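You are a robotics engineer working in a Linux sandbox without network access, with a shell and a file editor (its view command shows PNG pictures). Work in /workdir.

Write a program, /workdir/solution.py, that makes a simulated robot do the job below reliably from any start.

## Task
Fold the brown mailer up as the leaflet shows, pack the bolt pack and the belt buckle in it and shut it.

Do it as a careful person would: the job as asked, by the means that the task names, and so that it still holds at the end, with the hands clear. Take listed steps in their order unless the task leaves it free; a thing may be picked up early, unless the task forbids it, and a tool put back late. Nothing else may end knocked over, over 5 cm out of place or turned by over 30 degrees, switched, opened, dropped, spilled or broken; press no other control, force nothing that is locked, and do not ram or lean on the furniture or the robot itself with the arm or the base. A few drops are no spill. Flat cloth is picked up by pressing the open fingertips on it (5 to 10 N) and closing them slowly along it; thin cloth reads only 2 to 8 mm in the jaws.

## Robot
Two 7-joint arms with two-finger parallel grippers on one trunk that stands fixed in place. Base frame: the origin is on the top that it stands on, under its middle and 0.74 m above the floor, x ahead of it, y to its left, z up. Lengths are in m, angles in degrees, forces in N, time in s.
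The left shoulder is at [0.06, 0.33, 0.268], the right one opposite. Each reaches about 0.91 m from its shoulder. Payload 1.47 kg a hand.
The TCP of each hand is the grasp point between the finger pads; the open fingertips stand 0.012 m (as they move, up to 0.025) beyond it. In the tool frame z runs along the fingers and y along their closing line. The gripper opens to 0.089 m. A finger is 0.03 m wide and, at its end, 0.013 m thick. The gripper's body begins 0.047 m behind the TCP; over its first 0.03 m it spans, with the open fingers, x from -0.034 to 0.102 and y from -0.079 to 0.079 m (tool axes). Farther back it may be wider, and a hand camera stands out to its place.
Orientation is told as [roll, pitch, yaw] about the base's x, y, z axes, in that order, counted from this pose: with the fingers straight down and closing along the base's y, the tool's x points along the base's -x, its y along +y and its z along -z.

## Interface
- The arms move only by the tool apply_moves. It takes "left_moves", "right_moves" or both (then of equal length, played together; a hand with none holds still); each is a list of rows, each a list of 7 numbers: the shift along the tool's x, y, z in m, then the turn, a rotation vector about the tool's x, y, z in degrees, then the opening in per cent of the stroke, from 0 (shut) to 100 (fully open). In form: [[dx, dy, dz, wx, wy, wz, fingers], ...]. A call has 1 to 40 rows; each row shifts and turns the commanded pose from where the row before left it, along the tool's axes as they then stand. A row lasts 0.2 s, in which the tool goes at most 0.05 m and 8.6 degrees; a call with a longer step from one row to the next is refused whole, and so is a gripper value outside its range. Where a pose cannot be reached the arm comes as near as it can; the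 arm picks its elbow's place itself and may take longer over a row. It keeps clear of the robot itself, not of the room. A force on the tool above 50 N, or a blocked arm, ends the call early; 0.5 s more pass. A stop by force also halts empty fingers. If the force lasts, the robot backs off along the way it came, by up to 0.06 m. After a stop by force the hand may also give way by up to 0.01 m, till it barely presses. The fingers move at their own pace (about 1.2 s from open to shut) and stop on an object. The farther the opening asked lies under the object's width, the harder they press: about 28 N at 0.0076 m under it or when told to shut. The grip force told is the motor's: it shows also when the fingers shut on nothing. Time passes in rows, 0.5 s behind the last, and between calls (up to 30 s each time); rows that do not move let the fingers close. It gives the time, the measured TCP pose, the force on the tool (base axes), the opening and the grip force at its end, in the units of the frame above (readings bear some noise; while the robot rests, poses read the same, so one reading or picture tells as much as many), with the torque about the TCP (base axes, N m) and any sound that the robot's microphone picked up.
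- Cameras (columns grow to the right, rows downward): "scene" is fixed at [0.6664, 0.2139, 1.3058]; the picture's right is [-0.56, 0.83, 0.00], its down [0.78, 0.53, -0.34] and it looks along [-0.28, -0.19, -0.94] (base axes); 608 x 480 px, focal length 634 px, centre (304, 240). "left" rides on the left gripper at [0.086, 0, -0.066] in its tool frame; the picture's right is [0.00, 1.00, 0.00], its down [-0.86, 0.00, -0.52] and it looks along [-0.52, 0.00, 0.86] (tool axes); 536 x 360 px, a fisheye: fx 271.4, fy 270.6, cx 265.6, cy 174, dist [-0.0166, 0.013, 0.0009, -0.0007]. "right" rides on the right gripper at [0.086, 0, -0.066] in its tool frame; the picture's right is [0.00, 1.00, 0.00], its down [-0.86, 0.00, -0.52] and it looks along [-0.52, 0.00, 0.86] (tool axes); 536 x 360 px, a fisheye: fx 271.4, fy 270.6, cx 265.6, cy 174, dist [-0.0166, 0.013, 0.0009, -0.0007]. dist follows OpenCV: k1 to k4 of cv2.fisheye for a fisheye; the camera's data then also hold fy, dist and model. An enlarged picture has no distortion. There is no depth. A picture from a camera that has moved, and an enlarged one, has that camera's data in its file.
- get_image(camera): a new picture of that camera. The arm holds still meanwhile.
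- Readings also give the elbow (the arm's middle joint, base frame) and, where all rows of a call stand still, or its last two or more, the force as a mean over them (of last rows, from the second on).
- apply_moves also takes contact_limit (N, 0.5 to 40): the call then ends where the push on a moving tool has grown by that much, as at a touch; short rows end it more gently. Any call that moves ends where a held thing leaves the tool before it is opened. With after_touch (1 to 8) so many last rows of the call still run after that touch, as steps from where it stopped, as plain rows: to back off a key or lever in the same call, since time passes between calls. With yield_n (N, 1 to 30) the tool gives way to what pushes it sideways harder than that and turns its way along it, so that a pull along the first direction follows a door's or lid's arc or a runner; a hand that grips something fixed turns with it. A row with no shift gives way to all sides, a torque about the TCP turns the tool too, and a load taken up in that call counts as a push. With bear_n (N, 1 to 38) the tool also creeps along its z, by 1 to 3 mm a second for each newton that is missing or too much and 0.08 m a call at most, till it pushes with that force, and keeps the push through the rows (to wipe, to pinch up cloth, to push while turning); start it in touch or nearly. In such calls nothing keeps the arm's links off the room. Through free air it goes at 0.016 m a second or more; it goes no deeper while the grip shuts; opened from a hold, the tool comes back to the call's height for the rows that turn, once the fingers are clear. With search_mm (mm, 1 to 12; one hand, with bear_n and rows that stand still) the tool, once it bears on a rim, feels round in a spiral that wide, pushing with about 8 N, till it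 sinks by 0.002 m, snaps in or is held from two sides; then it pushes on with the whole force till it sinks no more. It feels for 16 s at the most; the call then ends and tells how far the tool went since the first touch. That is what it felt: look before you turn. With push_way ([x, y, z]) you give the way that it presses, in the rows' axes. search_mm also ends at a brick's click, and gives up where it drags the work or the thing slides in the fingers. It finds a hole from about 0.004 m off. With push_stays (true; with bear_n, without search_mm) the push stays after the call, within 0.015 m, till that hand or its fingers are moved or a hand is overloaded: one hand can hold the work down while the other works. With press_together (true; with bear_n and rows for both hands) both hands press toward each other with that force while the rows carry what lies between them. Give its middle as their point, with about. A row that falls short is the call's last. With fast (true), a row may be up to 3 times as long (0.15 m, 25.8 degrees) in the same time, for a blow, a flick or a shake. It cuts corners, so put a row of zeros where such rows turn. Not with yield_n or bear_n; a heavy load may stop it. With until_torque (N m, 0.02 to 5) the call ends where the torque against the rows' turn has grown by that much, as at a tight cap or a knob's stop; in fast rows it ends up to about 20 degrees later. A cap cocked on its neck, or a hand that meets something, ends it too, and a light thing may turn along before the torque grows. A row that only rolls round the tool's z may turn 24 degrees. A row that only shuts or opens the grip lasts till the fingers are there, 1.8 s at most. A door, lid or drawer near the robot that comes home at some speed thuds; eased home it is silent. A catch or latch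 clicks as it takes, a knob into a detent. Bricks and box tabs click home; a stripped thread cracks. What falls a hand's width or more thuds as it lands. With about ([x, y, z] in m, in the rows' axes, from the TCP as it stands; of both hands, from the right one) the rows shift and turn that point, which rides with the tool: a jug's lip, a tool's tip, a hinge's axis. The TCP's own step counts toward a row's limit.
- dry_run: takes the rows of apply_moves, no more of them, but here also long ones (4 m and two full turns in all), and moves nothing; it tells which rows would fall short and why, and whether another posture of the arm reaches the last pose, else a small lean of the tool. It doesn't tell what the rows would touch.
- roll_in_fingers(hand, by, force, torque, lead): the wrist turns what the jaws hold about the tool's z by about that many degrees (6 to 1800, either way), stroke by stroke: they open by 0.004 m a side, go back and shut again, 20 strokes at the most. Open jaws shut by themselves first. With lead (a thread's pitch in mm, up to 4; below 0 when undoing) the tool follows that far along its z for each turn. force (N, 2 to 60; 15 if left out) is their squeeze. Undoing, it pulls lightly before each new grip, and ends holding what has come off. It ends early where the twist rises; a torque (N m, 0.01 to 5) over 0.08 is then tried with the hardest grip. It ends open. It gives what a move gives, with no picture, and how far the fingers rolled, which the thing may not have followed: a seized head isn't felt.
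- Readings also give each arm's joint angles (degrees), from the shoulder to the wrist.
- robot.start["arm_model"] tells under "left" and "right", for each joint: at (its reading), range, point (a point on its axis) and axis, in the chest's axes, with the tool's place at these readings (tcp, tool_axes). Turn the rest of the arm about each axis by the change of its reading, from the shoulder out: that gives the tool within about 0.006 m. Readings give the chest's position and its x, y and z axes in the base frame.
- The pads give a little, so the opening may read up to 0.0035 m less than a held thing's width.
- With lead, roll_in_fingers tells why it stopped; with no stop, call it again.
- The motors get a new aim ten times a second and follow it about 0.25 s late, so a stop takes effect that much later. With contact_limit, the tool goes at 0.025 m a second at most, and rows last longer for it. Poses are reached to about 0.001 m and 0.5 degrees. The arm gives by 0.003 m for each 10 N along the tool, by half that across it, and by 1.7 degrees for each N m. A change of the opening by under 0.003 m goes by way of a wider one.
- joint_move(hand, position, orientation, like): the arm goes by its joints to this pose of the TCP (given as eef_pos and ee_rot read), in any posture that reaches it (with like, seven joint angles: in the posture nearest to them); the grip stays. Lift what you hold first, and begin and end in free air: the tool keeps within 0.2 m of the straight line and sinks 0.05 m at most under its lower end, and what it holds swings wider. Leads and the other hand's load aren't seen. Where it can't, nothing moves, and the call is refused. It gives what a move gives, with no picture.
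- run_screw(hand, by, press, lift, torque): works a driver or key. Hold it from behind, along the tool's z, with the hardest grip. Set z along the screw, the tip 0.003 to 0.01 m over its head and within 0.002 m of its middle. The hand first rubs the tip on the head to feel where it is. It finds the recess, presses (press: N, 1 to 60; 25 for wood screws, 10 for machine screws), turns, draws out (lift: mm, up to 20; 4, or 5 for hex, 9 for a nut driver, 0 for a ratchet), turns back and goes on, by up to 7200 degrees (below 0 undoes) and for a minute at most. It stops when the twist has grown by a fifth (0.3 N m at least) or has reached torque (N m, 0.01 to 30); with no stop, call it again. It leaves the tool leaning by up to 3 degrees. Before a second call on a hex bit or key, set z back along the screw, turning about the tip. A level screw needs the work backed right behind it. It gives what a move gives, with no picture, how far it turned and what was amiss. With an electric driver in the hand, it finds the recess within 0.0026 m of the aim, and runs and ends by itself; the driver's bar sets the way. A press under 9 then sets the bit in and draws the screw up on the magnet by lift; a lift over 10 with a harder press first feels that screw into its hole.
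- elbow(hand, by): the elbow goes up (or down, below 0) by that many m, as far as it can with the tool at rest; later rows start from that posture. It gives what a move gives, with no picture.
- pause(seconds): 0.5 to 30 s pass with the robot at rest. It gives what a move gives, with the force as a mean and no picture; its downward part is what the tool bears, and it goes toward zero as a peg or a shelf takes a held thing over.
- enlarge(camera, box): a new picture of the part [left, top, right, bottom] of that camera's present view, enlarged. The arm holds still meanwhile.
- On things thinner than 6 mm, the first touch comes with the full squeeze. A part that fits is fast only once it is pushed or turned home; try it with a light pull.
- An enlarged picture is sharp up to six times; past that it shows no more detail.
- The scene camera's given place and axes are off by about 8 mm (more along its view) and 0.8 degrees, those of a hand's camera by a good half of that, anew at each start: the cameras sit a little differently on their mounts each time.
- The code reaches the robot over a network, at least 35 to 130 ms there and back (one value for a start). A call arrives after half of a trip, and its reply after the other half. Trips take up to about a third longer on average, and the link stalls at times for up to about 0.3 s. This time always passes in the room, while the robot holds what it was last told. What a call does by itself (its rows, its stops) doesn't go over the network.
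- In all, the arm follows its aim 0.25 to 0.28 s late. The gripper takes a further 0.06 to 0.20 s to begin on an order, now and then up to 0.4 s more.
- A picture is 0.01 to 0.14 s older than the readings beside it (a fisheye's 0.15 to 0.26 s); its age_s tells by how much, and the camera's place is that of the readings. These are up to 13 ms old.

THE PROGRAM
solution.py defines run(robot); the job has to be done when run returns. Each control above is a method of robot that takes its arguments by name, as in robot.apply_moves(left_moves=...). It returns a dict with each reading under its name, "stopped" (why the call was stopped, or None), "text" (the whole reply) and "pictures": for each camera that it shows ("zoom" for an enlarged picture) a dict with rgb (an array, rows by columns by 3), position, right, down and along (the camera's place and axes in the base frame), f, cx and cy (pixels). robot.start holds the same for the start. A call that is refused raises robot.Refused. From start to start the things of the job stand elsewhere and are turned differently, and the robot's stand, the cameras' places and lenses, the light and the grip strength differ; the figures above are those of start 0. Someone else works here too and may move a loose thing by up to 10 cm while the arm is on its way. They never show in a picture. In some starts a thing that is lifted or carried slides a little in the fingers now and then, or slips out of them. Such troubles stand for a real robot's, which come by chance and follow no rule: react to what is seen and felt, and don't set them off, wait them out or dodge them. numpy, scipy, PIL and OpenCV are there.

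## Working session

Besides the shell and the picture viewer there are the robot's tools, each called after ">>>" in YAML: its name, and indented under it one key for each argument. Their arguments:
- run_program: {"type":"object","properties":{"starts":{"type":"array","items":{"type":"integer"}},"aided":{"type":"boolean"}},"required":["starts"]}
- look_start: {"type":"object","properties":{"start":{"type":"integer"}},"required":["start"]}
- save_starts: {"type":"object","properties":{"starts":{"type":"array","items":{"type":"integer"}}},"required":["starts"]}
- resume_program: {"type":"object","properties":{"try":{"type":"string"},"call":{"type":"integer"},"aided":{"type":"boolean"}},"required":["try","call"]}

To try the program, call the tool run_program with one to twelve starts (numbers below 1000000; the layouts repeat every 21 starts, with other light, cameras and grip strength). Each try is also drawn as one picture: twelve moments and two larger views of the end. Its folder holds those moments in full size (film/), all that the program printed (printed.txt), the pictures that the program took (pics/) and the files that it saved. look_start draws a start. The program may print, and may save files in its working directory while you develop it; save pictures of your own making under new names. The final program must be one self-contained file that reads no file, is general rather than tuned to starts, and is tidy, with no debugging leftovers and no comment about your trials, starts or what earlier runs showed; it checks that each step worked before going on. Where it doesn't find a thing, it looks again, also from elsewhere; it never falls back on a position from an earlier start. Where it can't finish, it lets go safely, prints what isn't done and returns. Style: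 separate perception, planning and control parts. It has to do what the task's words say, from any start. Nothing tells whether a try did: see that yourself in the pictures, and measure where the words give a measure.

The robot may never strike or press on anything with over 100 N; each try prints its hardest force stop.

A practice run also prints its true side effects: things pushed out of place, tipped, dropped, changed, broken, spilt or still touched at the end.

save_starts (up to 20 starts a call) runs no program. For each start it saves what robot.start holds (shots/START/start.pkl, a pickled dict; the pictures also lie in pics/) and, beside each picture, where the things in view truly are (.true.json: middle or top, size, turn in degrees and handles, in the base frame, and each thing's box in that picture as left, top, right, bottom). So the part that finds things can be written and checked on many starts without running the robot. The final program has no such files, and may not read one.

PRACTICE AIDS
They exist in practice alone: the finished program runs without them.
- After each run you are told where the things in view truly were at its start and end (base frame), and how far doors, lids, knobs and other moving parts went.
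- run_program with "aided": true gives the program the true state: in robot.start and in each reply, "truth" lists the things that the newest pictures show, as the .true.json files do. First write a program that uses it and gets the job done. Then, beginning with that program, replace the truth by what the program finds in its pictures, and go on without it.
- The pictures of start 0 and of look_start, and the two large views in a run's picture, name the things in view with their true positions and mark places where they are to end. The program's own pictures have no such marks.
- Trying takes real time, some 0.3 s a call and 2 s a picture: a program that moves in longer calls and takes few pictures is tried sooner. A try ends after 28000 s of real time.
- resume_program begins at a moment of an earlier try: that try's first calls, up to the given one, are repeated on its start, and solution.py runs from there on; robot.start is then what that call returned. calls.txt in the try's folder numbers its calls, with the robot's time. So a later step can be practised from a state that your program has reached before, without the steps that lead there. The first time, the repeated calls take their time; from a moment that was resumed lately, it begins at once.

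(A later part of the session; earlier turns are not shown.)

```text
truly, parts that move: brown mailer front wall turns from 90 (shut) to 0 (open) degrees: 0 at the start, 0 to 130 on the way, 87.3 at the end; brown mailer left front ear turns from 90 (shut) to 0 (open) degrees: -0 at the start, -0 to 151.8 on the way, 89.5 at the end; brown mailer right inner wall turns from 90 (shut) to 0 (open) degrees: 0 at the start, 0 to 109.4 on the way, 88.3 at the end; brown mailer right front ear turns from 90 (shut) to 0 (open) degrees: -0 at the start, -0 to 151.7 on the way, 89.5 at the end; brown mailer left outer wall turns from 90 (shut) to 0 (open) degrees: -0 at the start, -1 to 90.4 on the way, 89.5 at the end; brown mailer right wall top turns from 90 (shut) to 0 (open) degrees: 0 at the start, 0 to 99.6 on the way, 91.1 at the end; brown mailer left wall top turns from 90 (shut) to 0 (open) degrees: 0 at the start, 0 to 98.1 on the way, 90.7 at the end; brown mailer left inner wall turns from 90 (shut) to 0 (open) degrees: 0 at the start, 0 to 109.1 on the way, 88.6 at the end
Trouble in packing the bolt pack: the left arm did not get through: stopped in row 11 (left hand): the held thing left the tool; the commanded pose is now the measured one
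Trouble in packing the belt buckle: the right hand has met something in its way
The mailer is folded, packed and shut.

start 141: the program ran to its end; ended at 935 s after 437 calls; force stops 0; side effects: none; picture: runs/077_start141/film.png
truly, at the start (base frame, m): brown mailer middle [0.243, -0.012, 0.002], turned 55.0 degrees; bolt pack middle [0.213, -0.369, 0.009], turned 88.0 degrees; brown mailer inside top [0.24, -0.009, 0.003], turned 55.0 degrees; belt buckle middle [0.263, 0.324, 0.011], turned -119.0 degrees; brown mailer right inner wall middle [0.355, 0.147, 0.002], turned to 0.0 degrees (shut 90.0, open 0.0); brown mailer right wall top middle [0.335, 0.119, 0.002], turned to 0.0 degrees (shut 90.0, open 0.0); brown mailer front wall middle [0.314, -0.062, 0.002], turned to 0.0 degrees (shut 90.0, open 0.0); brown mailer left front ear middle [0.247, -0.155, 0.002], turned to -0.0 degrees (shut 90.0, open 0.0); brown mailer right outer wall middle [0.315, 0.09, 0.002], turned to -0.0 degrees (shut 90.0, open 0.0); brown mailer right front ear middle [0.38, 0.032, 0.002], turned to -0.0 degrees (shut 90.0, open 0.0); brown mailer right back ear middle [0.238, 0.132, 0.002], turned to 0.0 degrees (shut 90.0, open 0.0); brown mailer left outer wall middle [0.171, -0.114, 0.002], turned to -0.0 degrees (shut 90.0, open 0.0); brown mailer left wall top middle [0.15, -0.142, 0.002], turned to 0.0 degrees (shut 90.0, open 0.0); brown mailer right lid wing middle [0.161, 0.175, 0.002], turned to 0.0 degrees (shut 90.0, open 0.0); brown mailer left inner wall middle [0.131, -0.17, 0.002], turned to 0.0 degrees (shut 90.0, open 0.0); brown mailer back wall middle [0.171, 0.039, 0.002], turned to -0.0 degrees (shut 90.0, open 0.0)
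truly, at the end (base frame, m): brown mailer middle [0.28, -0.07, 0.002], turned -63.0 degrees; brown mailer inside top [0.283, -0.068, 0.003], turned -63.0 degrees; belt buckle middle [0.273, -0.043, 0.014], turned -152.0 degrees; brown mailer right wall top middle [0.321, -0.151, 0.064], turned to 91.3 degrees (shut 90.0, open 0.0); brown mailer right outer wall middle [0.322, -0.154, 0.033], turned to 89.5 degrees (shut 90.0, open 0.0); brown mailer right lid wing middle [0.32, -0.139, 0.042], turned to 96.3 degrees (shut 90.0, open 0.0); brown mailer right inner wall middle [0.319, -0.147, 0.033], turned to 88.0 degrees (shut 90.0, open 0.0); brown mailer lid middle [0.285, -0.068, 0.065], turned to 92.9 degrees (shut 90.0, open 0.0); brown mailer back wall middle [0.332, -0.044, 0.033], turned to 86.5 degrees (shut 90.0, open 0.0); brown mailer tuck flap middle [0.234, -0.093, 0.038], turned to 86.0 degrees (shut 90.0, open 0.0); brown mailer front wall middle [0.228, -0.096, 0.033], turned to 87.4 degrees (shut 90.0, open 0.0); brown mailer left back ear middle [0.269, 0.025, 0.033], turned to 89.5 degrees (shut 90.0, open 0.0); memory key middle [0.28, -0.519, 0.014], turned 82.0 degrees; brown mailer left wall top middle [0.239, 0.01, 0.064], turned to 91.2 degrees (shut 90.0, open 0.0); brown mailer left lid wing middle [0.248, 0.003, 0.042], turned to 97.3 degrees (shut 90.0, open 0.0); brown mailer left outer wall middle [0.238, 0.013, 0.033], turned to 89.5 degrees (shut 90.0, open 0.0)
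truly, parts that move: brown mailer right inner wall turns from 90 (shut) to 0 (open) degrees: 0 at the start, 0 to 109.2 on the way, 88 at the end; brown mailer right wall top turns from 90 (shut) to 0 (open) degrees: 0 at the start, 0 to 99.2 on the way, 91.3 at the end; brown mailer front wall turns from 90 (shut) to 0 (open) degrees: 0 at the start, 0 to 129.9 on the way, 87.4 at the end; brown mailer left front ear turns from 90 (shut) to 0 (open) degrees: -0 at the start, -0 to 151.1 on the way, 89.5 at the end; brown mailer right outer wall turns from 90 (shut) to 0 (open) degrees: -0 at the start, -0 to 90.5 on the way, 89.5 at the end; brown mailer right front ear turns from 90 (shut) to 0 (open) degrees: -0 at the start, -0 to 152.4 on the way, 89.5 at the end; brown mailer right back ear turns from 90 (shut) to 0 (open) degrees: 0 at the start, -28.1 to 149 on the way, 89.5 at the end; brown mailer left outer wall turns from 90 (shut) to 0 (open) degrees: -0 at the start, -0.2 to 90.4 on the way, 89.5 at the end
The mailer is folded, packed and shut.

start 142: the program ran to its end; ended at 1039 s after 472 calls; force stops 0; side effects: none; picture: runs/077_start142/film.png
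truly, at the start (base frame, m): brown mailer middle [0.212, 0.074, 0.002], turned 106.0 degrees; bolt pack middle [0.29, -0.337, 0.009], turned 127.0 degrees; brown mailer inside top [0.208, 0.073, 0.003], turned 106.0 degrees; belt buckle middle [0.251, 0.412, 0.011], turned -76.0 degrees; brown mailer left front ear middle [0.327, -0.013, 0.002], turned to -0.0 degrees (shut 90.0, open 0.0); brown mailer right front ear middle [0.263, 0.208, 0.002], turned to -0.0 degrees (shut 90.0, open 0.0); brown mailer left wall top middle [0.256, -0.08, 0.002], turned to 0.0 degrees (shut 90.0, open 0.0); brown mailer left inner wall middle [0.265, -0.113, 0.002], turned to 0.0 degrees (shut 90.0, open 0.0); brown mailer left outer wall middle [0.246, -0.046, 0.002], turned to -0.0 degrees (shut 90.0, open 0.0); brown mailer front wall middle [0.296, 0.098, 0.002], turned to 0.0 degrees (shut 90.0, open 0.0); brown mailer right outer wall middle [0.177, 0.194, 0.002], turned to -0.0 degrees (shut 90.0, open 0.0); brown mailer right wall top middle [0.167, 0.228, 0.002], turned to 0.0 degrees (shut 90.0, open 0.0); brown mailer right inner wall middle [0.158, 0.261, 0.002], turned to 0.0 degrees (shut 90.0, open 0.0); brown mailer left back ear middle [0.16, -0.06, 0.002], turned to 0.0 degrees (shut 90.0, open 0.0); brown mailer back wall middle [0.127, 0.05, 0.002], turned to -0.0 degrees (shut 90.0, open 0.0); brown mailer right back ear middle [0.097, 0.161, 0.002], turned to 0.0 degrees (shut 90.0, open 0.0)
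truly, at the end (base frame, m): brown mailer middle [0.278, -0.067, 0.002], turned -64.0 degrees; bolt pack middle [0.3, -0.087, 0.012], turned -155.0 degrees; brown mailer inside top [0.281, -0.065, 0.003], turned -64.0 degrees; belt buckle middle [0.269, -0.039, 0.014], turned -153.0 degrees; brown mailer right wall top middle [0.317, -0.148, 0.065], turned to 91.0 degrees (shut 90.0, open 0.0); brown mailer right outer wall middle [0.318, -0.151, 0.033], turned to 89.5 degrees (shut 90.0, open 0.0); brown mailer right lid wing middle [0.316, -0.136, 0.042], turned to 97.3 degrees (shut 90.0, open 0.0); brown mailer right inner wall middle [0.315, -0.145, 0.033], turned to 88.4 degrees (shut 90.0, open 0.0); brown mailer lid middle [0.283, -0.065, 0.065], turned to 93.4 degrees (shut 90.0, open 0.0); brown mailer back wall middle [0.33, -0.042, 0.033], turned to 86.3 degrees (shut 90.0, open 0.0); memory key middle [0.28, -0.469, 0.014], turned 82.0 degrees; brown mailer tuck flap middle [0.231, -0.089, 0.037], turned to 85.5 degrees (shut 90.0, open 0.0); brown mailer front wall middle [0.226, -0.092, 0.033], turned to 87.9 degrees (shut 90.0, open 0.0); brown mailer left back ear middle [0.269, 0.029, 0.033], turned to 89.5 degrees (shut 90.0, open 0.0); brown mailer left wall top middle [0.238, 0.014, 0.064], turned to 92.0 degrees (shut 90.0, open 0.0); memory key middle [0.28, -0.527, 0.014], turned 86.0 degrees
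truly, parts that move: brown mailer left front ear turns from 90 (shut) to 0 (open) degrees: -0 at the start, -0 to 149.4 on the way, 89.5 at the end; brown mailer right front ear turns from 90 (shut) to 0 (open) degrees: -0 at the start, -0 to 153.6 on the way, 89.5 at the end; brown mailer left wall top turns from 90 (shut) to 0 (open) degrees: 0 at the start, 0 to 98.6 on the way, 92 at the end; brown mailer left inner wall turns from 90 (shut) to 0 (open) degrees: 0 at the start, 0 to 109.6 on the way, 87.4 at the end; brown mailer left outer wall turns from 90 (shut) to 0 (open) degrees: -0 at the start, -0.3 to 90.4 on the way, 89.5 at the end; brown mailer front wall turns from 90 (shut) to 0 (open) degrees: 0 at the start, 0 to 129.9 on the way, 87.9 at the end; brown mailer right outer wall turns from 90 (shut) to 0 (open) degrees: -0 at the start, -0 to 90.5 on the way, 89.5 at the end; brown mailer right wall top turns from 90 (shut) to 0 (open) degrees: 0 at the start, 0 to 99.4 on the way, 91 at the end
Trouble in packing the belt buckle: the right hand has met something in its way
The mailer is folded, packed and shut.

start 143: the program ran to its end; ended at 1007 s after 457 calls; force stops 0; side effects: none; picture: runs/077_start143/film.png
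truly, at the start (base frame, m): brown mailer middle [0.21, 0.101, 0.002], turned 75.0 degrees; bolt pack middle [0.291, -0.259, 0.009], turned -9.0 degrees; brown mailer inside top [0.206, 0.102, 0.003], turned 75.0 degrees; belt buckle middle [0.19, 0.374, 0.011], turned -44.0 degrees; safety goggles middle [-0.04, 0.75, 0.328], turned 90.0 degrees; brown mailer front wall middle [0.295, 0.078, 0.002], turned to 0.0 degrees (shut 90.0, open 0.0); brown mailer left front ear middle [0.264, -0.032, 0.002], turned to -0.0 degrees (shut 90.0, open 0.0); brown mailer right front ear middle [0.323, 0.19, 0.002], turned to -0.0 degrees (shut 90.0, open 0.0); brown mailer left outer wall middle [0.178, -0.02, 0.002], turned to -0.0 degrees (shut 90.0, open 0.0); brown mailer left wall top middle [0.169, -0.053, 0.002], turned to 0.0 degrees (shut 90.0, open 0.0); brown mailer left inner wall middle [0.16, -0.086, 0.002], turned to 0.0 degrees (shut 90.0, open 0.0); brown mailer right outer wall middle [0.242, 0.222, 0.002], turned to -0.0 degrees (shut 90.0, open 0.0); brown mailer right wall top middle [0.251, 0.256, 0.002], turned to 0.0 degrees (shut 90.0, open 0.0); brown mailer right inner wall middle [0.26, 0.289, 0.002], turned to 0.0 degrees (shut 90.0, open 0.0); brown mailer back wall middle [0.125, 0.124, 0.002], turned to -0.0 degrees (shut 90.0, open 0.0); brown mailer left back ear middle [0.097, 0.012, 0.002], turned to 0.0 degrees (shut 90.0, open 0.0)
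truly, at the end (base frame, m): belt buckle middle [0.269, 0.003, 0.014], turned -152.0 degrees; memory key middle [0.28, -0.419, 0.014], turned 82.0 degrees; memory key middle [0.28, -0.477, 0.014], turned 86.0 degrees; brown mailer right wall top middle [0.318, -0.11, 0.065], turned to 89.5 degrees (shut 90.0, open 0.0); memory key middle [0.28, -0.535, 0.014], turned 90.0 degrees; switch slider middle [0.205, -0.419, 0.017], turned 102.0 degrees; brown mailer right outer wall middle [0.319, -0.113, 0.033], turned to 89.5 degrees (shut 90.0, open 0.0); brown mailer left wall top middle [0.238, 0.052, 0.065], turned to 90.0 degrees (shut 90.0, open 0.0); brown mailer right lid wing middle [0.316, -0.098, 0.042], turned to 96.2 degrees (shut 90.0, open 0.0); brown mailer right inner wall middle [0.316, -0.106, 0.034], turned to 89.9 degrees (shut 90.0, open 0.0); switch slider middle [0.205, -0.477, 0.017], turned 96.0 degrees; brown mailer left lid wing middle [0.245, 0.045, 0.042], turned to 94.1 degrees (shut 90.0, open 0.0); brown mailer back wall middle [0.33, -0.003, 0.033], turned to 87.8 degrees (shut 90.0, open 0.0); brown mailer left outer wall middle [0.236, 0.055, 0.033], turned to 89.5 degrees (shut 90.0, open 0.0); brown mailer left inner wall middle [0.24, 0.049, 0.034], turned to 89.3 degrees (shut 90.0, open 0.0); switch slider middle [0.205, -0.535, 0.017], turned 90.0 degrees
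truly, parts that move: brown mailer front wall turns from 90 (shut) to 0 (open) degrees: 0 at the start, 0 to 129.9 on the way, 87.5 at the end; brown mailer left front ear turns from 90 (shut) to 0 (open) degrees: -0 at the start, -0 to 153.1 on the way, 89.5 at the end; brown mailer right front ear turns from 90 (shut) to 0 (open) degrees: -0 at the start, -0 to 150.8 on the way, 89.5 at the end; brown mailer left outer wall turns from 90 (shut) to 0 (open) degrees: -0 at the start, -0.7 to 90.5 on the way, 89.5 at the end; brown mailer left wall top turns from 90 (shut) to 0 (open) degrees: 0 at the start, 0 to 97.9 on the way, 90 at the end; brown mailer left inner wall turns from 90 (shut) to 0 (open) degrees: 0 at the start, 0 to 109.4 on the way, 89.3 at the end; brown mailer right outer wall turns from 90 (shut) to 0 (open) degrees: -0 at the start, -0 to 90.4 on the way, 89.5 at the end; brown mailer right wall top turns from 90 (shut) to 0 (open) degrees: 0 at the start, 0 to 98.8 on the way, 89.5 at the end
Trouble in packing the bolt pack: the left arm did not get through: stopped in row 7 (left hand): the held thing left the tool; the commanded pose is now the measured one
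The mailer is folded, packed and shut.

start 144: the program ran to its end; ended at 936 s after 439 calls; force stops 0; side effects: none; picture: runs/077_start144/film.png
truly, at the start (base frame, m): brown mailer middle [0.197, -0.047, 0.002], turned 54.0 degrees; bolt pack middle [0.228, -0.361, 0.009], turned 60.0 degrees; brown mailer inside top [0.194, -0.044, 0.003], turned 54.0 degrees; belt buckle middle [0.202, 0.353, 0.011], turned 109.0 degrees; brown mailer right inner wall middle [0.312, 0.11, 0.002], turned to 0.0 degrees (shut 90.0, open 0.0); brown mailer right wall top middle [0.292, 0.082, 0.002], turned to 0.0 degrees (shut 90.0, open 0.0); brown mailer right front ear middle [0.335, -0.005, 0.002], turned to -0.0 degrees (shut 90.0, open 0.0); brown mailer front wall middle [0.268, -0.099, 0.002], turned to 0.0 degrees (shut 90.0, open 0.0); brown mailer right outer wall middle [0.271, 0.054, 0.002], turned to -0.0 degrees (shut 90.0, open 0.0); brown mailer left front ear middle [0.199, -0.191, 0.002], turned to -0.0 degrees (shut 90.0, open 0.0); brown mailer right back ear middle [0.196, 0.097, 0.002], turned to 0.0 degrees (shut 90.0, open 0.0); brown mailer left outer wall middle [0.123, -0.147, 0.002], turned to -0.0 degrees (shut 90.0, open 0.0); brown mailer left wall top middle [0.102, -0.175, 0.002], turned to 0.0 degrees (shut 90.0, open 0.0); brown mailer right lid wing middle [0.119, 0.142, 0.002], turned to 0.0 degrees (shut 90.0, open 0.0); brown mailer left inner wall middle [0.082, -0.203, 0.002], turned to 0.0 degrees (shut 90.0, open 0.0); memory key middle [0.28, -0.519, 0.014], turned 82.0 degrees
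truly, at the end (base frame, m): brown mailer middle [0.276, -0.071, 0.002], turned -62.0 degrees; brown mailer inside top [0.28, -0.069, 0.003], turned -62.0 degrees; belt buckle middle [0.264, -0.043, 0.014], turned -148.0 degrees; brown mailer right wall top middle [0.319, -0.151, 0.065], turned to 90.3 degrees (shut 90.0, open 0.0); brown mailer right outer wall middle [0.32, -0.154, 0.033], turned to 89.5 degrees (shut 90.0, open 0.0); brown mailer right lid wing middle [0.318, -0.139, 0.042], turned to 97.2 degrees (shut 90.0, open 0.0); brown mailer lid middle [0.281, -0.068, 0.065], turned to 93.2 degrees (shut 90.0, open 0.0); brown mailer back wall middle [0.328, -0.044, 0.033], turned to 86.5 degrees (shut 90.0, open 0.0); brown mailer tuck flap middle [0.231, -0.095, 0.037], turned to 85.7 degrees (shut 90.0, open 0.0); brown mailer front wall middle [0.225, -0.098, 0.033], turned to 87.1 degrees (shut 90.0, open 0.0); memory key middle [0.28, -0.519, 0.014], turned 82.0 degrees; brown mailer left back ear middle [0.264, 0.024, 0.033], turned to 89.5 degrees (shut 90.0, open 0.0); brown mailer left wall top middle [0.234, 0.009, 0.065], turned to 90.5 degrees (shut 90.0, open 0.0); brown mailer left lid wing middle [0.243, 0.003, 0.042], turned to 93.5 degrees (shut 90.0, open 0.0); brown mailer left outer wall middle [0.233, 0.012, 0.033], turned to 89.5 degrees (shut 90.0, open 0.0); brown mailer left inner wall middle [0.236, 0.005, 0.034], turned to 88.9 degrees (shut 90.0, open 0.0)
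truly, parts that move: brown mailer right inner wall turns from 90 (shut) to 0 (open) degrees: 0 at the start, 0 to 109.6 on the way, 89.1 at the end; brown mailer right wall top turns from 90 (shut) to 0 (open) degrees: 0 at the start, 0 to 99.5 on the way, 90.3 at the end; brown mailer right front ear turns from 90 (shut) to 0 (open) degrees: -0 at the start, -0 to 152 on the way, 89.5 at the end; brown mailer front wall turns from 90 (shut) to 0 (open) degrees: 0 at the start, -0.1 to 129.9 on the way, 87.1 at the end; brown mailer right outer wall turns from 90 (shut) to 0 (open) degrees: -0 at the start, -0 to 90.4 on the way, 89.5 at the end; brown mailer left front ear turns from 90 (shut) to 0 (open) degrees: -0 at the start, -0 to 154.8 on the way, 89.5 at the end; brown mailer right back ear turns from 90 (shut) to 0 (open) degrees: 0 at the start, -31.2 to 148.8 on the way, 89.5 at the end; brown mailer left outer wall turns from 90 (shut) to 0 (open) degrees: -0 at the start, -1.8 to 90.5 on the way, 89.5 at the end
The mailer is folded, packed and shut.

start 145: the program ran to its end; ended at 968 s after 457 calls; force stops 0; side effects: none; picture: runs/077_start145/film.png
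truly, at the start (base frame, m): brown mailer middle [0.207, 0.083, 0.002], turned 70.0 degrees; bolt pack middle [0.199, -0.289, 0.009], turned 152.0 degrees; brown mailer inside top [0.203, 0.084, 0.003], turned 70.0 degrees; belt buckle middle [0.265, 0.358, 0.011], turned 9.0 degrees; safety goggles middle [-0.04, 0.75, 0.328], turned 90.0 degrees; brown mailer front wall middle [0.289, 0.052, 0.002], turned to 0.0 degrees (shut 90.0, open 0.0); brown mailer right front ear middle [0.328, 0.16, 0.002], turned to -0.0 degrees (shut 90.0, open 0.0); brown mailer left front ear middle [0.248, -0.055, 0.002], turned to -0.0 degrees (shut 90.0, open 0.0); brown mailer right outer wall middle [0.251, 0.2, 0.002], turned to -0.0 degrees (shut 90.0, open 0.0); brown mailer left outer wall middle [0.163, -0.034, 0.002], turned to -0.0 degrees (shut 90.0, open 0.0); brown mailer right wall top middle [0.263, 0.233, 0.002], turned to 0.0 degrees (shut 90.0, open 0.0); brown mailer left wall top middle [0.151, -0.067, 0.002], turned to 0.0 degrees (shut 90.0, open 0.0); brown mailer right inner wall middle [0.275, 0.265, 0.002], turned to 0.0 degrees (shut 90.0, open 0.0); brown mailer left inner wall middle [0.139, -0.099, 0.002], turned to 0.0 degrees (shut 90.0, open 0.0); brown mailer back wall middle [0.124, 0.114, 0.002], turned to -0.0 degrees (shut 90.0, open 0.0)
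truly, at the end (base frame, m): brown mailer middle [0.281, -0.071, 0.002], turned -63.0 degrees; belt buckle middle [0.272, -0.041, 0.014], turned -152.0 degrees; memory key middle [0.28, -0.419, 0.014], turned 82.0 degrees; brown mailer right wall top middle [0.323, -0.151, 0.064], turned to 91.4 degrees (shut 90.0, open 0.0); memory key middle [0.28, -0.477, 0.014], turned 86.0 degrees; brown mailer right outer wall middle [0.325, -0.154, 0.033], turned to 89.5 degrees (shut 90.0, open 0.0); brown mailer right inner wall middle [0.321, -0.148, 0.033], turned to 87.9 degrees (shut 90.0, open 0.0); brown mailer right lid wing middle [0.321, -0.138, 0.041], turned to 99.5 degrees (shut 90.0, open 0.0); memory key middle [0.28, -0.535, 0.014], turned 90.0 degrees; switch slider middle [0.205, -0.419, 0.017], turned 102.0 degrees; switch slider middle [0.205, -0.477, 0.017], turned 96.0 degrees; brown mailer left back ear middle [0.269, 0.024, 0.033], turned to 89.5 degrees (shut 90.0, open 0.0); brown mailer lid middle [0.286, -0.069, 0.064], turned to 93.0 degrees (shut 90.0, open 0.0); brown mailer left wall top middle [0.24, 0.009, 0.064], turned to 91.8 degrees (shut 90.0, open 0.0); switch slider middle [0.205, -0.535, 0.017], turned 90.0 degrees; brown mailer left lid wing middle [0.249, 0.001, 0.041], turned to 96.8 degrees (shut 90.0, open 0.0)
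truly, parts that move: brown mailer front wall turns from 90 (shut) to 0 (open) degrees: 0 at the start, 0 to 129.6 on the way, 87.3 at the end; brown mailer right front ear turns from 90 (shut) to 0 (open) degrees: -0 at the start, -0 to 155.1 on the way, 89.5 at the end; brown mailer left front ear turns from 90 (shut) to 0 (open) degrees: -0 at the start, -0 to 151.4 on the way, 89.5 at the end; brown mailer right outer wall turns from 90 (shut) to 0 (open) degrees: -0 at the start, -0 to 90.5 on the way, 89.5 at the end; brown mailer left outer wall turns from 90 (shut) to 0 (open) degrees: -0 at the start, -0.6 to 90.4 on the way, 89.5 at the end; brown mailer right wall top turns from 90 (shut) to 0 (open) degrees: 0 at the start, 0 to 99.3 on the way, 91.4 at the end; brown mailer left wall top turns from 90 (shut) to 0 (open) degrees: 0 at the start, 0 to 98.8 on the way, 91.8 at the end; brown mailer right inner wall turns from 90 (shut) to 0 (open) degrees: 0 at the start, 0 to 110.2 on the way, 87.9 at the end
Trouble in packing the belt buckle: the left hand has met something in its way
The mailer is folded, packed and shut.

start 146: the program ran to its end; ended at 983 s after 456 calls; force stops 0; side effects: none; picture: runs/077_start146/film.png
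truly, at the start (base frame, m): brown mailer middle [0.261, 0.064, 0.002], turned 103.0 degrees; bolt pack middle [0.115, -0.174, 0.009], turned -70.0 degrees; brown mailer inside top [0.257, 0.063, 0.003], turned 103.0 degrees; belt buckle middle [0.188, 0.417, 0.011], turned -18.0 degrees; brown mailer left front ear middle [0.372, -0.029, 0.002], turned to -0.0 degrees (shut 90.0, open 0.0); brown mailer front wall middle [0.347, 0.084, 0.002], turned to 0.0 degrees (shut 90.0, open 0.0); brown mailer left outer wall middle [0.289, -0.058, 0.002], turned to -0.0 degrees (shut 90.0, open 0.0); brown mailer left wall top middle [0.297, -0.092, 0.002], turned to 0.0 degrees (shut 90.0, open 0.0); brown mailer left inner wall middle [0.305, -0.125, 0.002], turned to 0.0 degrees (shut 90.0, open 0.0); brown mailer right front ear middle [0.32, 0.196, 0.002], turned to -0.0 degrees (shut 90.0, open 0.0); brown mailer left back ear middle [0.203, -0.067, 0.002], turned to 0.0 degrees (shut 90.0, open 0.0); brown mailer right inner wall middle [0.218, 0.253, 0.002], turned to 0.0 degrees (shut 90.0, open 0.0); brown mailer right wall top middle [0.226, 0.22, 0.002], turned to 0.0 degrees (shut 90.0, open 0.0); brown mailer right outer wall middle [0.233, 0.186, 0.002], turned to -0.0 degrees (shut 90.0, open 0.0); brown mailer back wall middle [0.175, 0.044, 0.002], turned to -0.0 degrees (shut 90.0, open 0.0); brown mailer right back ear middle [0.151, 0.157, 0.002], turned to 0.0 degrees (shut 90.0, open 0.0)
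truly, at the end (base frame, m): brown mailer middle [0.279, -0.067, 0.002], turned -64.0 degrees; bolt pack middle [0.301, -0.087, 0.012], turned -155.0 degrees; belt buckle middle [0.27, -0.038, 0.014], turned -152.0 degrees; memory key middle [0.28, -0.419, 0.014], turned 82.0 degrees; brown mailer right wall top middle [0.319, -0.148, 0.064], turned to 91.3 degrees (shut 90.0, open 0.0); memory key middle [0.28, -0.477, 0.014], turned 86.0 degrees; brown mailer right outer wall middle [0.32, -0.151, 0.033], turned to 89.5 degrees (shut 90.0, open 0.0); brown mailer right inner wall middle [0.317, -0.145, 0.033], turned to 88.0 degrees (shut 90.0, open 0.0); brown mailer right lid wing middle [0.315, -0.136, 0.042], turned to 100.0 degrees (shut 90.0, open 0.0); memory key middle [0.28, -0.535, 0.014], turned 90.0 degrees; switch slider middle [0.205, -0.419, 0.017], turned 102.0 degrees; switch slider middle [0.205, -0.477, 0.017], turned 96.0 degrees; brown mailer left back ear middle [0.268, 0.028, 0.032], turned to 89.5 degrees (shut 90.0, open 0.0); brown mailer left wall top middle [0.239, 0.014, 0.064], turned to 91.2 degrees (shut 90.0, open 0.0); brown mailer lid middle [0.282, -0.066, 0.065], turned to 91.0 degrees (shut 90.0, open 0.0); switch slider middle [0.205, -0.535, 0.017], turned 90.0 degrees
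truly, parts that move: brown mailer left front ear turns from 90 (shut) to 0 (open) degrees: -0 at the start, -0 to 152.3 on the way, 89.5 at the end; brown mailer front wall turns from 90 (shut) to 0 (open) degrees: 0 at the start, 0 to 129.8 on the way, 87.3 at the end; brown mailer left outer wall turns from 90 (shut) to 0 (open) degrees: -0 at the start, -0.4 to 90.4 on the way, 89.5 at the end; brown mailer left wall top turns from 90 (shut) to 0 (open) degrees: 0 at the start, 0 to 98.6 on the way, 91.2 at the end; brown mailer left inner wall turns from 90 (shut) to 0 (open) degrees: 0 at the start, 0 to 110.2 on the way, 88.1 at the end; brown mailer right front ear turns from 90 (shut) to 0 (open) degrees: -0 at the start, -0 to 154.5 on the way, 89.5 at the end; brown mailer left back ear turns from 90 (shut) to 0 (open) degrees: 0 at the start, -9.2 to 147.6 on the way, 89.5 at the end; brown mailer right inner wall turns from 90 (shut) to 0 (open) degrees: 0 at the start, 0 to 109.9 on the way, 88 at the end
The mailer is folded, packed and shut.

start 147: the program ran to its end; ended at 1016 s after 466 calls; force stops 0; side effects: none; picture: runs/077_start147/film.png
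truly, at the start (base frame, m): brown mailer middle [0.248, 0.014, 0.002], turned 83.0 degrees; bolt pack middle [0.282, -0.283, 0.009], turned -139.0 degrees; brown mailer inside top [0.244, 0.014, 0.003], turned 83.0 degrees; belt buckle middle [0.248, 0.325, 0.011], turned 23.0 degrees; brown mailer left front ear middle [0.32, -0.111, 0.002], turned to -0.0 degrees (shut 90.0, open 0.0); brown mailer right front ear middle [0.347, 0.118, 0.002], turned to -0.0 degrees (shut 90.0, open 0.0); brown mailer left wall top middle [0.229, -0.145, 0.002], turned to 0.0 degrees (shut 90.0, open 0.0); brown mailer right inner wall middle [0.27, 0.207, 0.002], turned to 0.0 degrees (shut 90.0, open 0.0); brown mailer left inner wall middle [0.225, -0.179, 0.002], turned to 0.0 degrees (shut 90.0, open 0.0); brown mailer left outer wall middle [0.233, -0.11, 0.002], turned to -0.0 degrees (shut 90.0, open 0.0); brown mailer front wall middle [0.335, 0.003, 0.002], turned to 0.0 degrees (shut 90.0, open 0.0); brown mailer right wall top middle [0.266, 0.172, 0.002], turned to 0.0 degrees (shut 90.0, open 0.0); brown mailer right outer wall middle [0.262, 0.138, 0.002], turned to -0.0 degrees (shut 90.0, open 0.0); brown mailer right back ear middle [0.175, 0.138, 0.002], turned to 0.0 degrees (shut 90.0, open 0.0); brown mailer left back ear middle [0.148, -0.09, 0.002], turned to 0.0 degrees (shut 90.0, open 0.0); memory key middle [0.28, -0.469, 0.014], turned 82.0 degrees
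truly, at the end (base frame, m): brown mailer middle [0.277, -0.05, 0.002], turned -61.0 degrees; bolt pack middle [0.3, -0.071, 0.012], turned -153.0 degrees; brown mailer inside top [0.28, -0.048, 0.003], turned -61.0 degrees; belt buckle middle [0.268, -0.02, 0.014], turned -150.0 degrees; brown mailer right wall top middle [0.32, -0.129, 0.065], turned to 84.2 degrees (shut 90.0, open 0.0); brown mailer right outer wall middle [0.322, -0.132, 0.033], turned to 89.6 degrees (shut 90.0, open 0.0); brown mailer right lid wing middle [0.318, -0.116, 0.042], turned to 100.3 degrees (shut 90.0, open 0.0); brown mailer right inner wall middle [0.318, -0.125, 0.034], turned to 95.1 degrees (shut 90.0, open 0.0); brown mailer lid middle [0.281, -0.047, 0.065], turned to 92.6 degrees (shut 90.0, open 0.0); memory key middle [0.28, -0.469, 0.014], turned 82.0 degrees; brown mailer back wall middle [0.328, -0.022, 0.033], turned to 86.7 degrees (shut 90.0, open 0.0); brown mailer left back ear middle [0.262, 0.045, 0.033], turned to 89.5 degrees (shut 90.0, open 0.0); brown mailer tuck flap middle [0.232, -0.075, 0.038], turned to 86.3 degrees (shut 90.0, open 0.0); brown mailer front wall middle [0.226, -0.078, 0.033], turned to 87.2 degrees (shut 90.0, open 0.0); brown mailer left wall top middle [0.233, 0.029, 0.064], turned to 91.9 degrees (shut 90.0, open 0.0); memory key middle [0.28, -0.527, 0.014], turned 86.0 degrees
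truly, parts that move: brown mailer left front ear turns from 90 (shut) to 0 (open) degrees: -0 at the start, -0 to 150.4 on the way, 89.5 at the end; brown mailer right front ear turns from 90 (shut) to 0 (open) degrees: -0 at the start, -0 to 149.3 on the way, 89.5 at the end; brown mailer left wall top turns from 90 (shut) to 0 (open) degrees: 0 at the start, 0 to 98.1 on the way, 91.9 at the end; brown mailer right inner wall turns from 90 (shut) to 0 (open) degrees: 0 at the start, 0 to 110.2 on the way, 95.1 at the end; brown mailer left inner wall turns from 90 (shut) to 0 (open) degrees: 0 at the start, 0 to 110 on the way, 87.5 at the end; brown mailer left outer wall turns from 90 (shut) to 0 (open) degrees: -0 at the start, -0 to 90.4 on the way, 89.5 at the end; brown mailer front wall turns from 90 (shut) to 0 (open) degrees: 0 at the start, 0 to 129.9 on the way, 87.2 at the end; brown mailer right wall top turns from 90 (shut) to 0 (open) degrees: 0 at the start, 0 to 88.5 on the way, 84.2 at the end
Trouble in folding the second wing: the left arm was stopped on its way: stopped (left hand): the arm was blocked (upper arm on something outside); the commanded pose is now the measured one
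The mailer is folded, packed and shut.

start 148: the program ran to its end; ended at 1127 s after 500 calls; force stops 0; side effects: none; picture: runs/077_start148/film.png
truly, at the start (base frame, m): brown mailer middle [0.176, -0.11, 0.002], turned 68.0 degrees; bolt pack middle [0.2, -0.4, 0.009], turned -128.0 degrees; brown mailer inside top [0.172, -0.108, 0.003], turned 68.0 degrees; belt buckle middle [0.044, 0.187, 0.011], turned 123.0 degrees; push rivet middle [0.01, -0.677, 0.017], turned -90.0 degrees; heater key middle [0.085, -0.685, 0.014], turned 78.0 degrees; push rivet middle [0.01, -0.633, 0.017], turned -90.0 degrees; switch slider middle [0.155, -0.685, 0.017], turned 90.0 degrees; fan key middle [0.085, -0.627, 0.014], turned 74.0 degrees; rivet block middle [0.01, -0.655, 0.009], turned 90.0 degrees; switch slider middle [0.155, -0.627, 0.017], turned 96.0 degrees; memory key middle [0.23, -0.685, 0.014], turned 90.0 degrees; relay middle [0.085, -0.57, 0.008], turned 90.0 degrees; circuit board middle [0.0, -0.9, 0.021], turned 90.0 degrees; switch slider middle [0.155, -0.569, 0.017], turned 102.0 degrees; memory key middle [0.23, -0.627, 0.014], turned 86.0 degrees
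truly, at the end (base frame, m): brown mailer middle [0.247, -0.073, 0.002], turned -62.0 degrees; bolt pack middle [0.27, -0.091, 0.012], turned -155.0 degrees; brown mailer inside top [0.25, -0.071, 0.003], turned -62.0 degrees; belt buckle middle [0.238, -0.044, 0.014], turned -148.0 degrees; brown mailer right wall top middle [0.289, -0.153, 0.064], turned to 91.1 degrees (shut 90.0, open 0.0); brown mailer right outer wall middle [0.291, -0.156, 0.033], turned to 89.5 degrees (shut 90.0, open 0.0); brown mailer right lid wing middle [0.288, -0.14, 0.042], turned to 99.5 degrees (shut 90.0, open 0.0); brown mailer right inner wall middle [0.288, -0.149, 0.033], turned to 88.3 degrees (shut 90.0, open 0.0); brown mailer lid middle [0.252, -0.07, 0.065], turned to 93.2 degrees (shut 90.0, open 0.0); brown mailer back wall middle [0.298, -0.045, 0.033], turned to 86.0 degrees (shut 90.0, open 0.0); brown mailer tuck flap middle [0.202, -0.098, 0.038], turned to 85.5 degrees (shut 90.0, open 0.0); brown mailer front wall middle [0.196, -0.101, 0.033], turned to 87.2 degrees (shut 90.0, open 0.0); brown mailer left back ear middle [0.233, 0.022, 0.033], turned to 89.5 degrees (shut 90.0, open 0.0); brown mailer left wall top middle [0.204, 0.006, 0.064], turned to 92.2 degrees (shut 90.0, open 0.0); brown mailer left lid wing middle [0.213, 0.0, 0.042], turned to 93.5 degrees (shut 90.0, open 0.0); brown mailer left outer wall middle [0.202, 0.009, 0.033], turned to 89.5 degrees (shut 90.0, open 0.0)
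truly, parts that move: brown mailer front wall turns from 90 (shut) to 0 (open) degrees: 0 at the start, 0 to 129.7 on the way, 87.2 at the end; brown mailer left front ear turns from 90 (shut) to 0 (open) degrees: -0 at the start, -0 to 154 on the way, 89.5 at the end; brown mailer right front ear turns from 90 (shut) to 0 (open) degrees: -0 at the start, -0 to 153.3 on the way, 89.5 at the end; brown mailer left outer wall turns from 90 (shut) to 0 (open) degrees: -0 at the start, -0 to 90.5 on the way, 89.5 at the end; brown mailer left wall top turns from 90 (shut) to 0 (open) degrees: 0 at the start, 0 to 98.1 on the way, 92.2 at the end; brown mailer left inner wall turns from 90 (shut) to 0 (open) degrees: 0 at the start, 0 to 109.5 on the way, 87.2 at the end; brown mailer right outer wall turns from 90 (shut) to 0 (open) degrees: -0 at the start, -0 to 90.4 on the way, 89.5 at the end; brown mailer right wall top turns from 90 (shut) to 0 (open) degrees: 0 at the start, 0 to 98.1 on the way, 91.1 at the end
The mailer is folded, packed and shut.

start 149: the program ran to its end; ended at 1039 s after 477 calls; force stops 0; side effects: none; picture: runs/077_start149/film.png
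truly, at the start (base frame, m): brown mailer middle [0.24, -0.045, 0.002], turned 83.0 degrees; bolt pack middle [0.247, -0.382, 0.009], turned 75.0 degrees; brown mailer inside top [0.236, -0.044, 0.003], turned 83.0 degrees; belt buckle middle [0.2, 0.281, 0.011], turned 80.0 degrees; switch slider middle [0.205, -0.635, 0.017], turned 90.0 degrees; heater key middle [0.135, -0.635, 0.014], turned 78.0 degrees; memory key middle [0.28, -0.635, 0.014], turned 90.0 degrees; brown mailer right front ear middle [0.34, 0.058, 0.002], turned to -0.0 degrees (shut 90.0, open 0.0); switch slider middle [0.205, -0.577, 0.017], turned 96.0 degrees; push rivet middle [0.06, -0.627, 0.017], turned -90.0 degrees; fan key middle [0.135, -0.577, 0.014], turned 74.0 degrees; memory key middle [0.28, -0.577, 0.014], turned 86.0 degrees; push rivet middle [0.06, -0.583, 0.017], turned -90.0 degrees; rivet block middle [0.06, -0.605, 0.009], turned 90.0 degrees; brown mailer front wall middle [0.327, -0.056, 0.002], turned to 0.0 degrees (shut 90.0, open 0.0); switch slider middle [0.205, -0.519, 0.017], turned 102.0 degrees
truly, at the end (base frame, m): brown mailer middle [0.274, -0.068, 0.002], turned -65.0 degrees; bolt pack middle [0.296, -0.088, 0.012], turned -155.0 degrees; brown mailer inside top [0.278, -0.067, 0.003], turned -65.0 degrees; belt buckle middle [0.267, -0.038, 0.014], turned -153.0 degrees; brown mailer right wall top middle [0.313, -0.15, 0.065], turned to 86.7 degrees (shut 90.0, open 0.0); brown mailer right outer wall middle [0.315, -0.153, 0.033], turned to 89.5 degrees (shut 90.0, open 0.0); brown mailer right lid wing middle [0.312, -0.138, 0.041], turned to 96.7 degrees (shut 90.0, open 0.0); brown mailer right inner wall middle [0.311, -0.147,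 0.034], turned to 92.7 degrees (shut 90.0, open 0.0); brown mailer lid middle [0.278, -0.067, 0.064], turned to 92.5 degrees (shut 90.0, open 0.0); brown mailer back wall middle [0.327, -0.044, 0.033], turned to 87.5 degrees (shut 90.0, open 0.0); brown mailer tuck flap middle [0.227, -0.091, 0.036], turned to 86.5 degrees (shut 90.0, open 0.0); brown mailer front wall middle [0.222, -0.093, 0.033], turned to 86.6 degrees (shut 90.0, open 0.0); brown mailer left back ear middle [0.265, 0.027, 0.033], turned to 89.5 degrees (shut 90.0, open 0.0); memory key middle [0.28, -0.519, 0.014], turned 82.0 degrees; brown mailer left wall top middle [0.236, 0.013, 0.064], turned to 91.9 degrees (shut 90.0, open 0.0); brown mailer left lid wing middle [0.244, 0.006, 0.041], turned to 94.1 degrees (shut 90.0, open 0.0)
truly, parts that move: brown mailer right front ear turns from 90 (shut) to 0 (open) degrees: -0 at the start, -0 to 153.1 on the way, 89.5 at the end; brown mailer front wall turns from 90 (shut) to 0 (open) degrees: 0 at the start, 0 to 129.2 on the way, 86.6 at the end; brown mailer left front ear turns from 90 (shut) to 0 (open) degrees: -0 at the start, -0 to 152.8 on the way, 89.5 at the end; brown mailer left outer wall turns from 90 (shut) to 0 (open) degrees: -0 at the start, -0.1 to 90.5 on the way, 89.5 at the end; brown mailer left wall top turns from 90 (shut) to 0 (open) degrees: 0 at the start, 0 to 97.3 on the way, 91.9 at the end; brown mailer left inner wall turns from 90 (shut) to 0 (open) degrees: 0 at the start, 0 to 110 on the way, 87.5 at the end; brown mailer left back ear turns from 90 (shut) to 0 (open) degrees: 0 at the start, -10.9 to 147.4 on the way, 89.5 at the end; brown mailer right wall top turns from 90 (shut) to 0 (open) degrees: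 0 at the start, 0 to 92.4 on the way, 86.7 at the end
The mailer is folded, packed and shut.
```

```bash
cd /workdir; ls runs/077_start147; grep -n -i "block" runs/077_start147/calls.txt | head; n=$(grep -n -i "blocked" runs/077_start147/calls.txt | head -1 | cut -d: -f1); sed -n "$((n-14)),$((n+12))p" runs/077_start147/calls.txt | cut -c1-420
```

```text
calls.txt
film
film.png
pics
printed.txt
solution.pysed: invalid option -- '1'
Usage: sed [OPTION]... {script-only-if-no-other-script} [input-file]...

  -n, --quiet, --silent
                 suppress automatic printing of pattern space
      --debug
                 annotate program execution
  -e script, --expression=script
                 add the script to the commands to be executed
  -f script-file, --file=script-file
                 add the contents of script-file to the commands to be executed
  --follow-symlinks
                 follow symlinks when processing in place
  -i[SUFFIX], --in-place[=SUFFIX]
                 edit files in place (makes backup if SUFFIX supplied)
  -l N, --line-length=N
                 specify the desired line-wrap length for the 'l' command
  --posix
                 disable all GNU extensions.
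  -E, -r, --regexp-extended
                 use extended regular expressions in the script
                 (for portability use POSIX -E).
  -s, --separate
                 consider files as separate rather than as a single,
                 continuous long stream.
      --sandbox
                 operate in sandbox mode (disable e/r/w commands).
  -u, --unbuffered
                 load minimal amounts of data from the input files and flush
                 the output buffers more often
  -z, --null-data
                 separate lines by NUL characters
      --help     display this help and exit
      --version  output version information and exit

If no -e, --expression, -f, or --file option is given, then the first
non-option argument is taken as the sed script to interpret.  All
remaining arguments are names of input files; if no input files are
specified, then the standard input is read.

GNU sed home page: <https://www.gnu.org/software/sed/>.
General help using GNU software: <https://www.gnu.org/gethelp/>.
```

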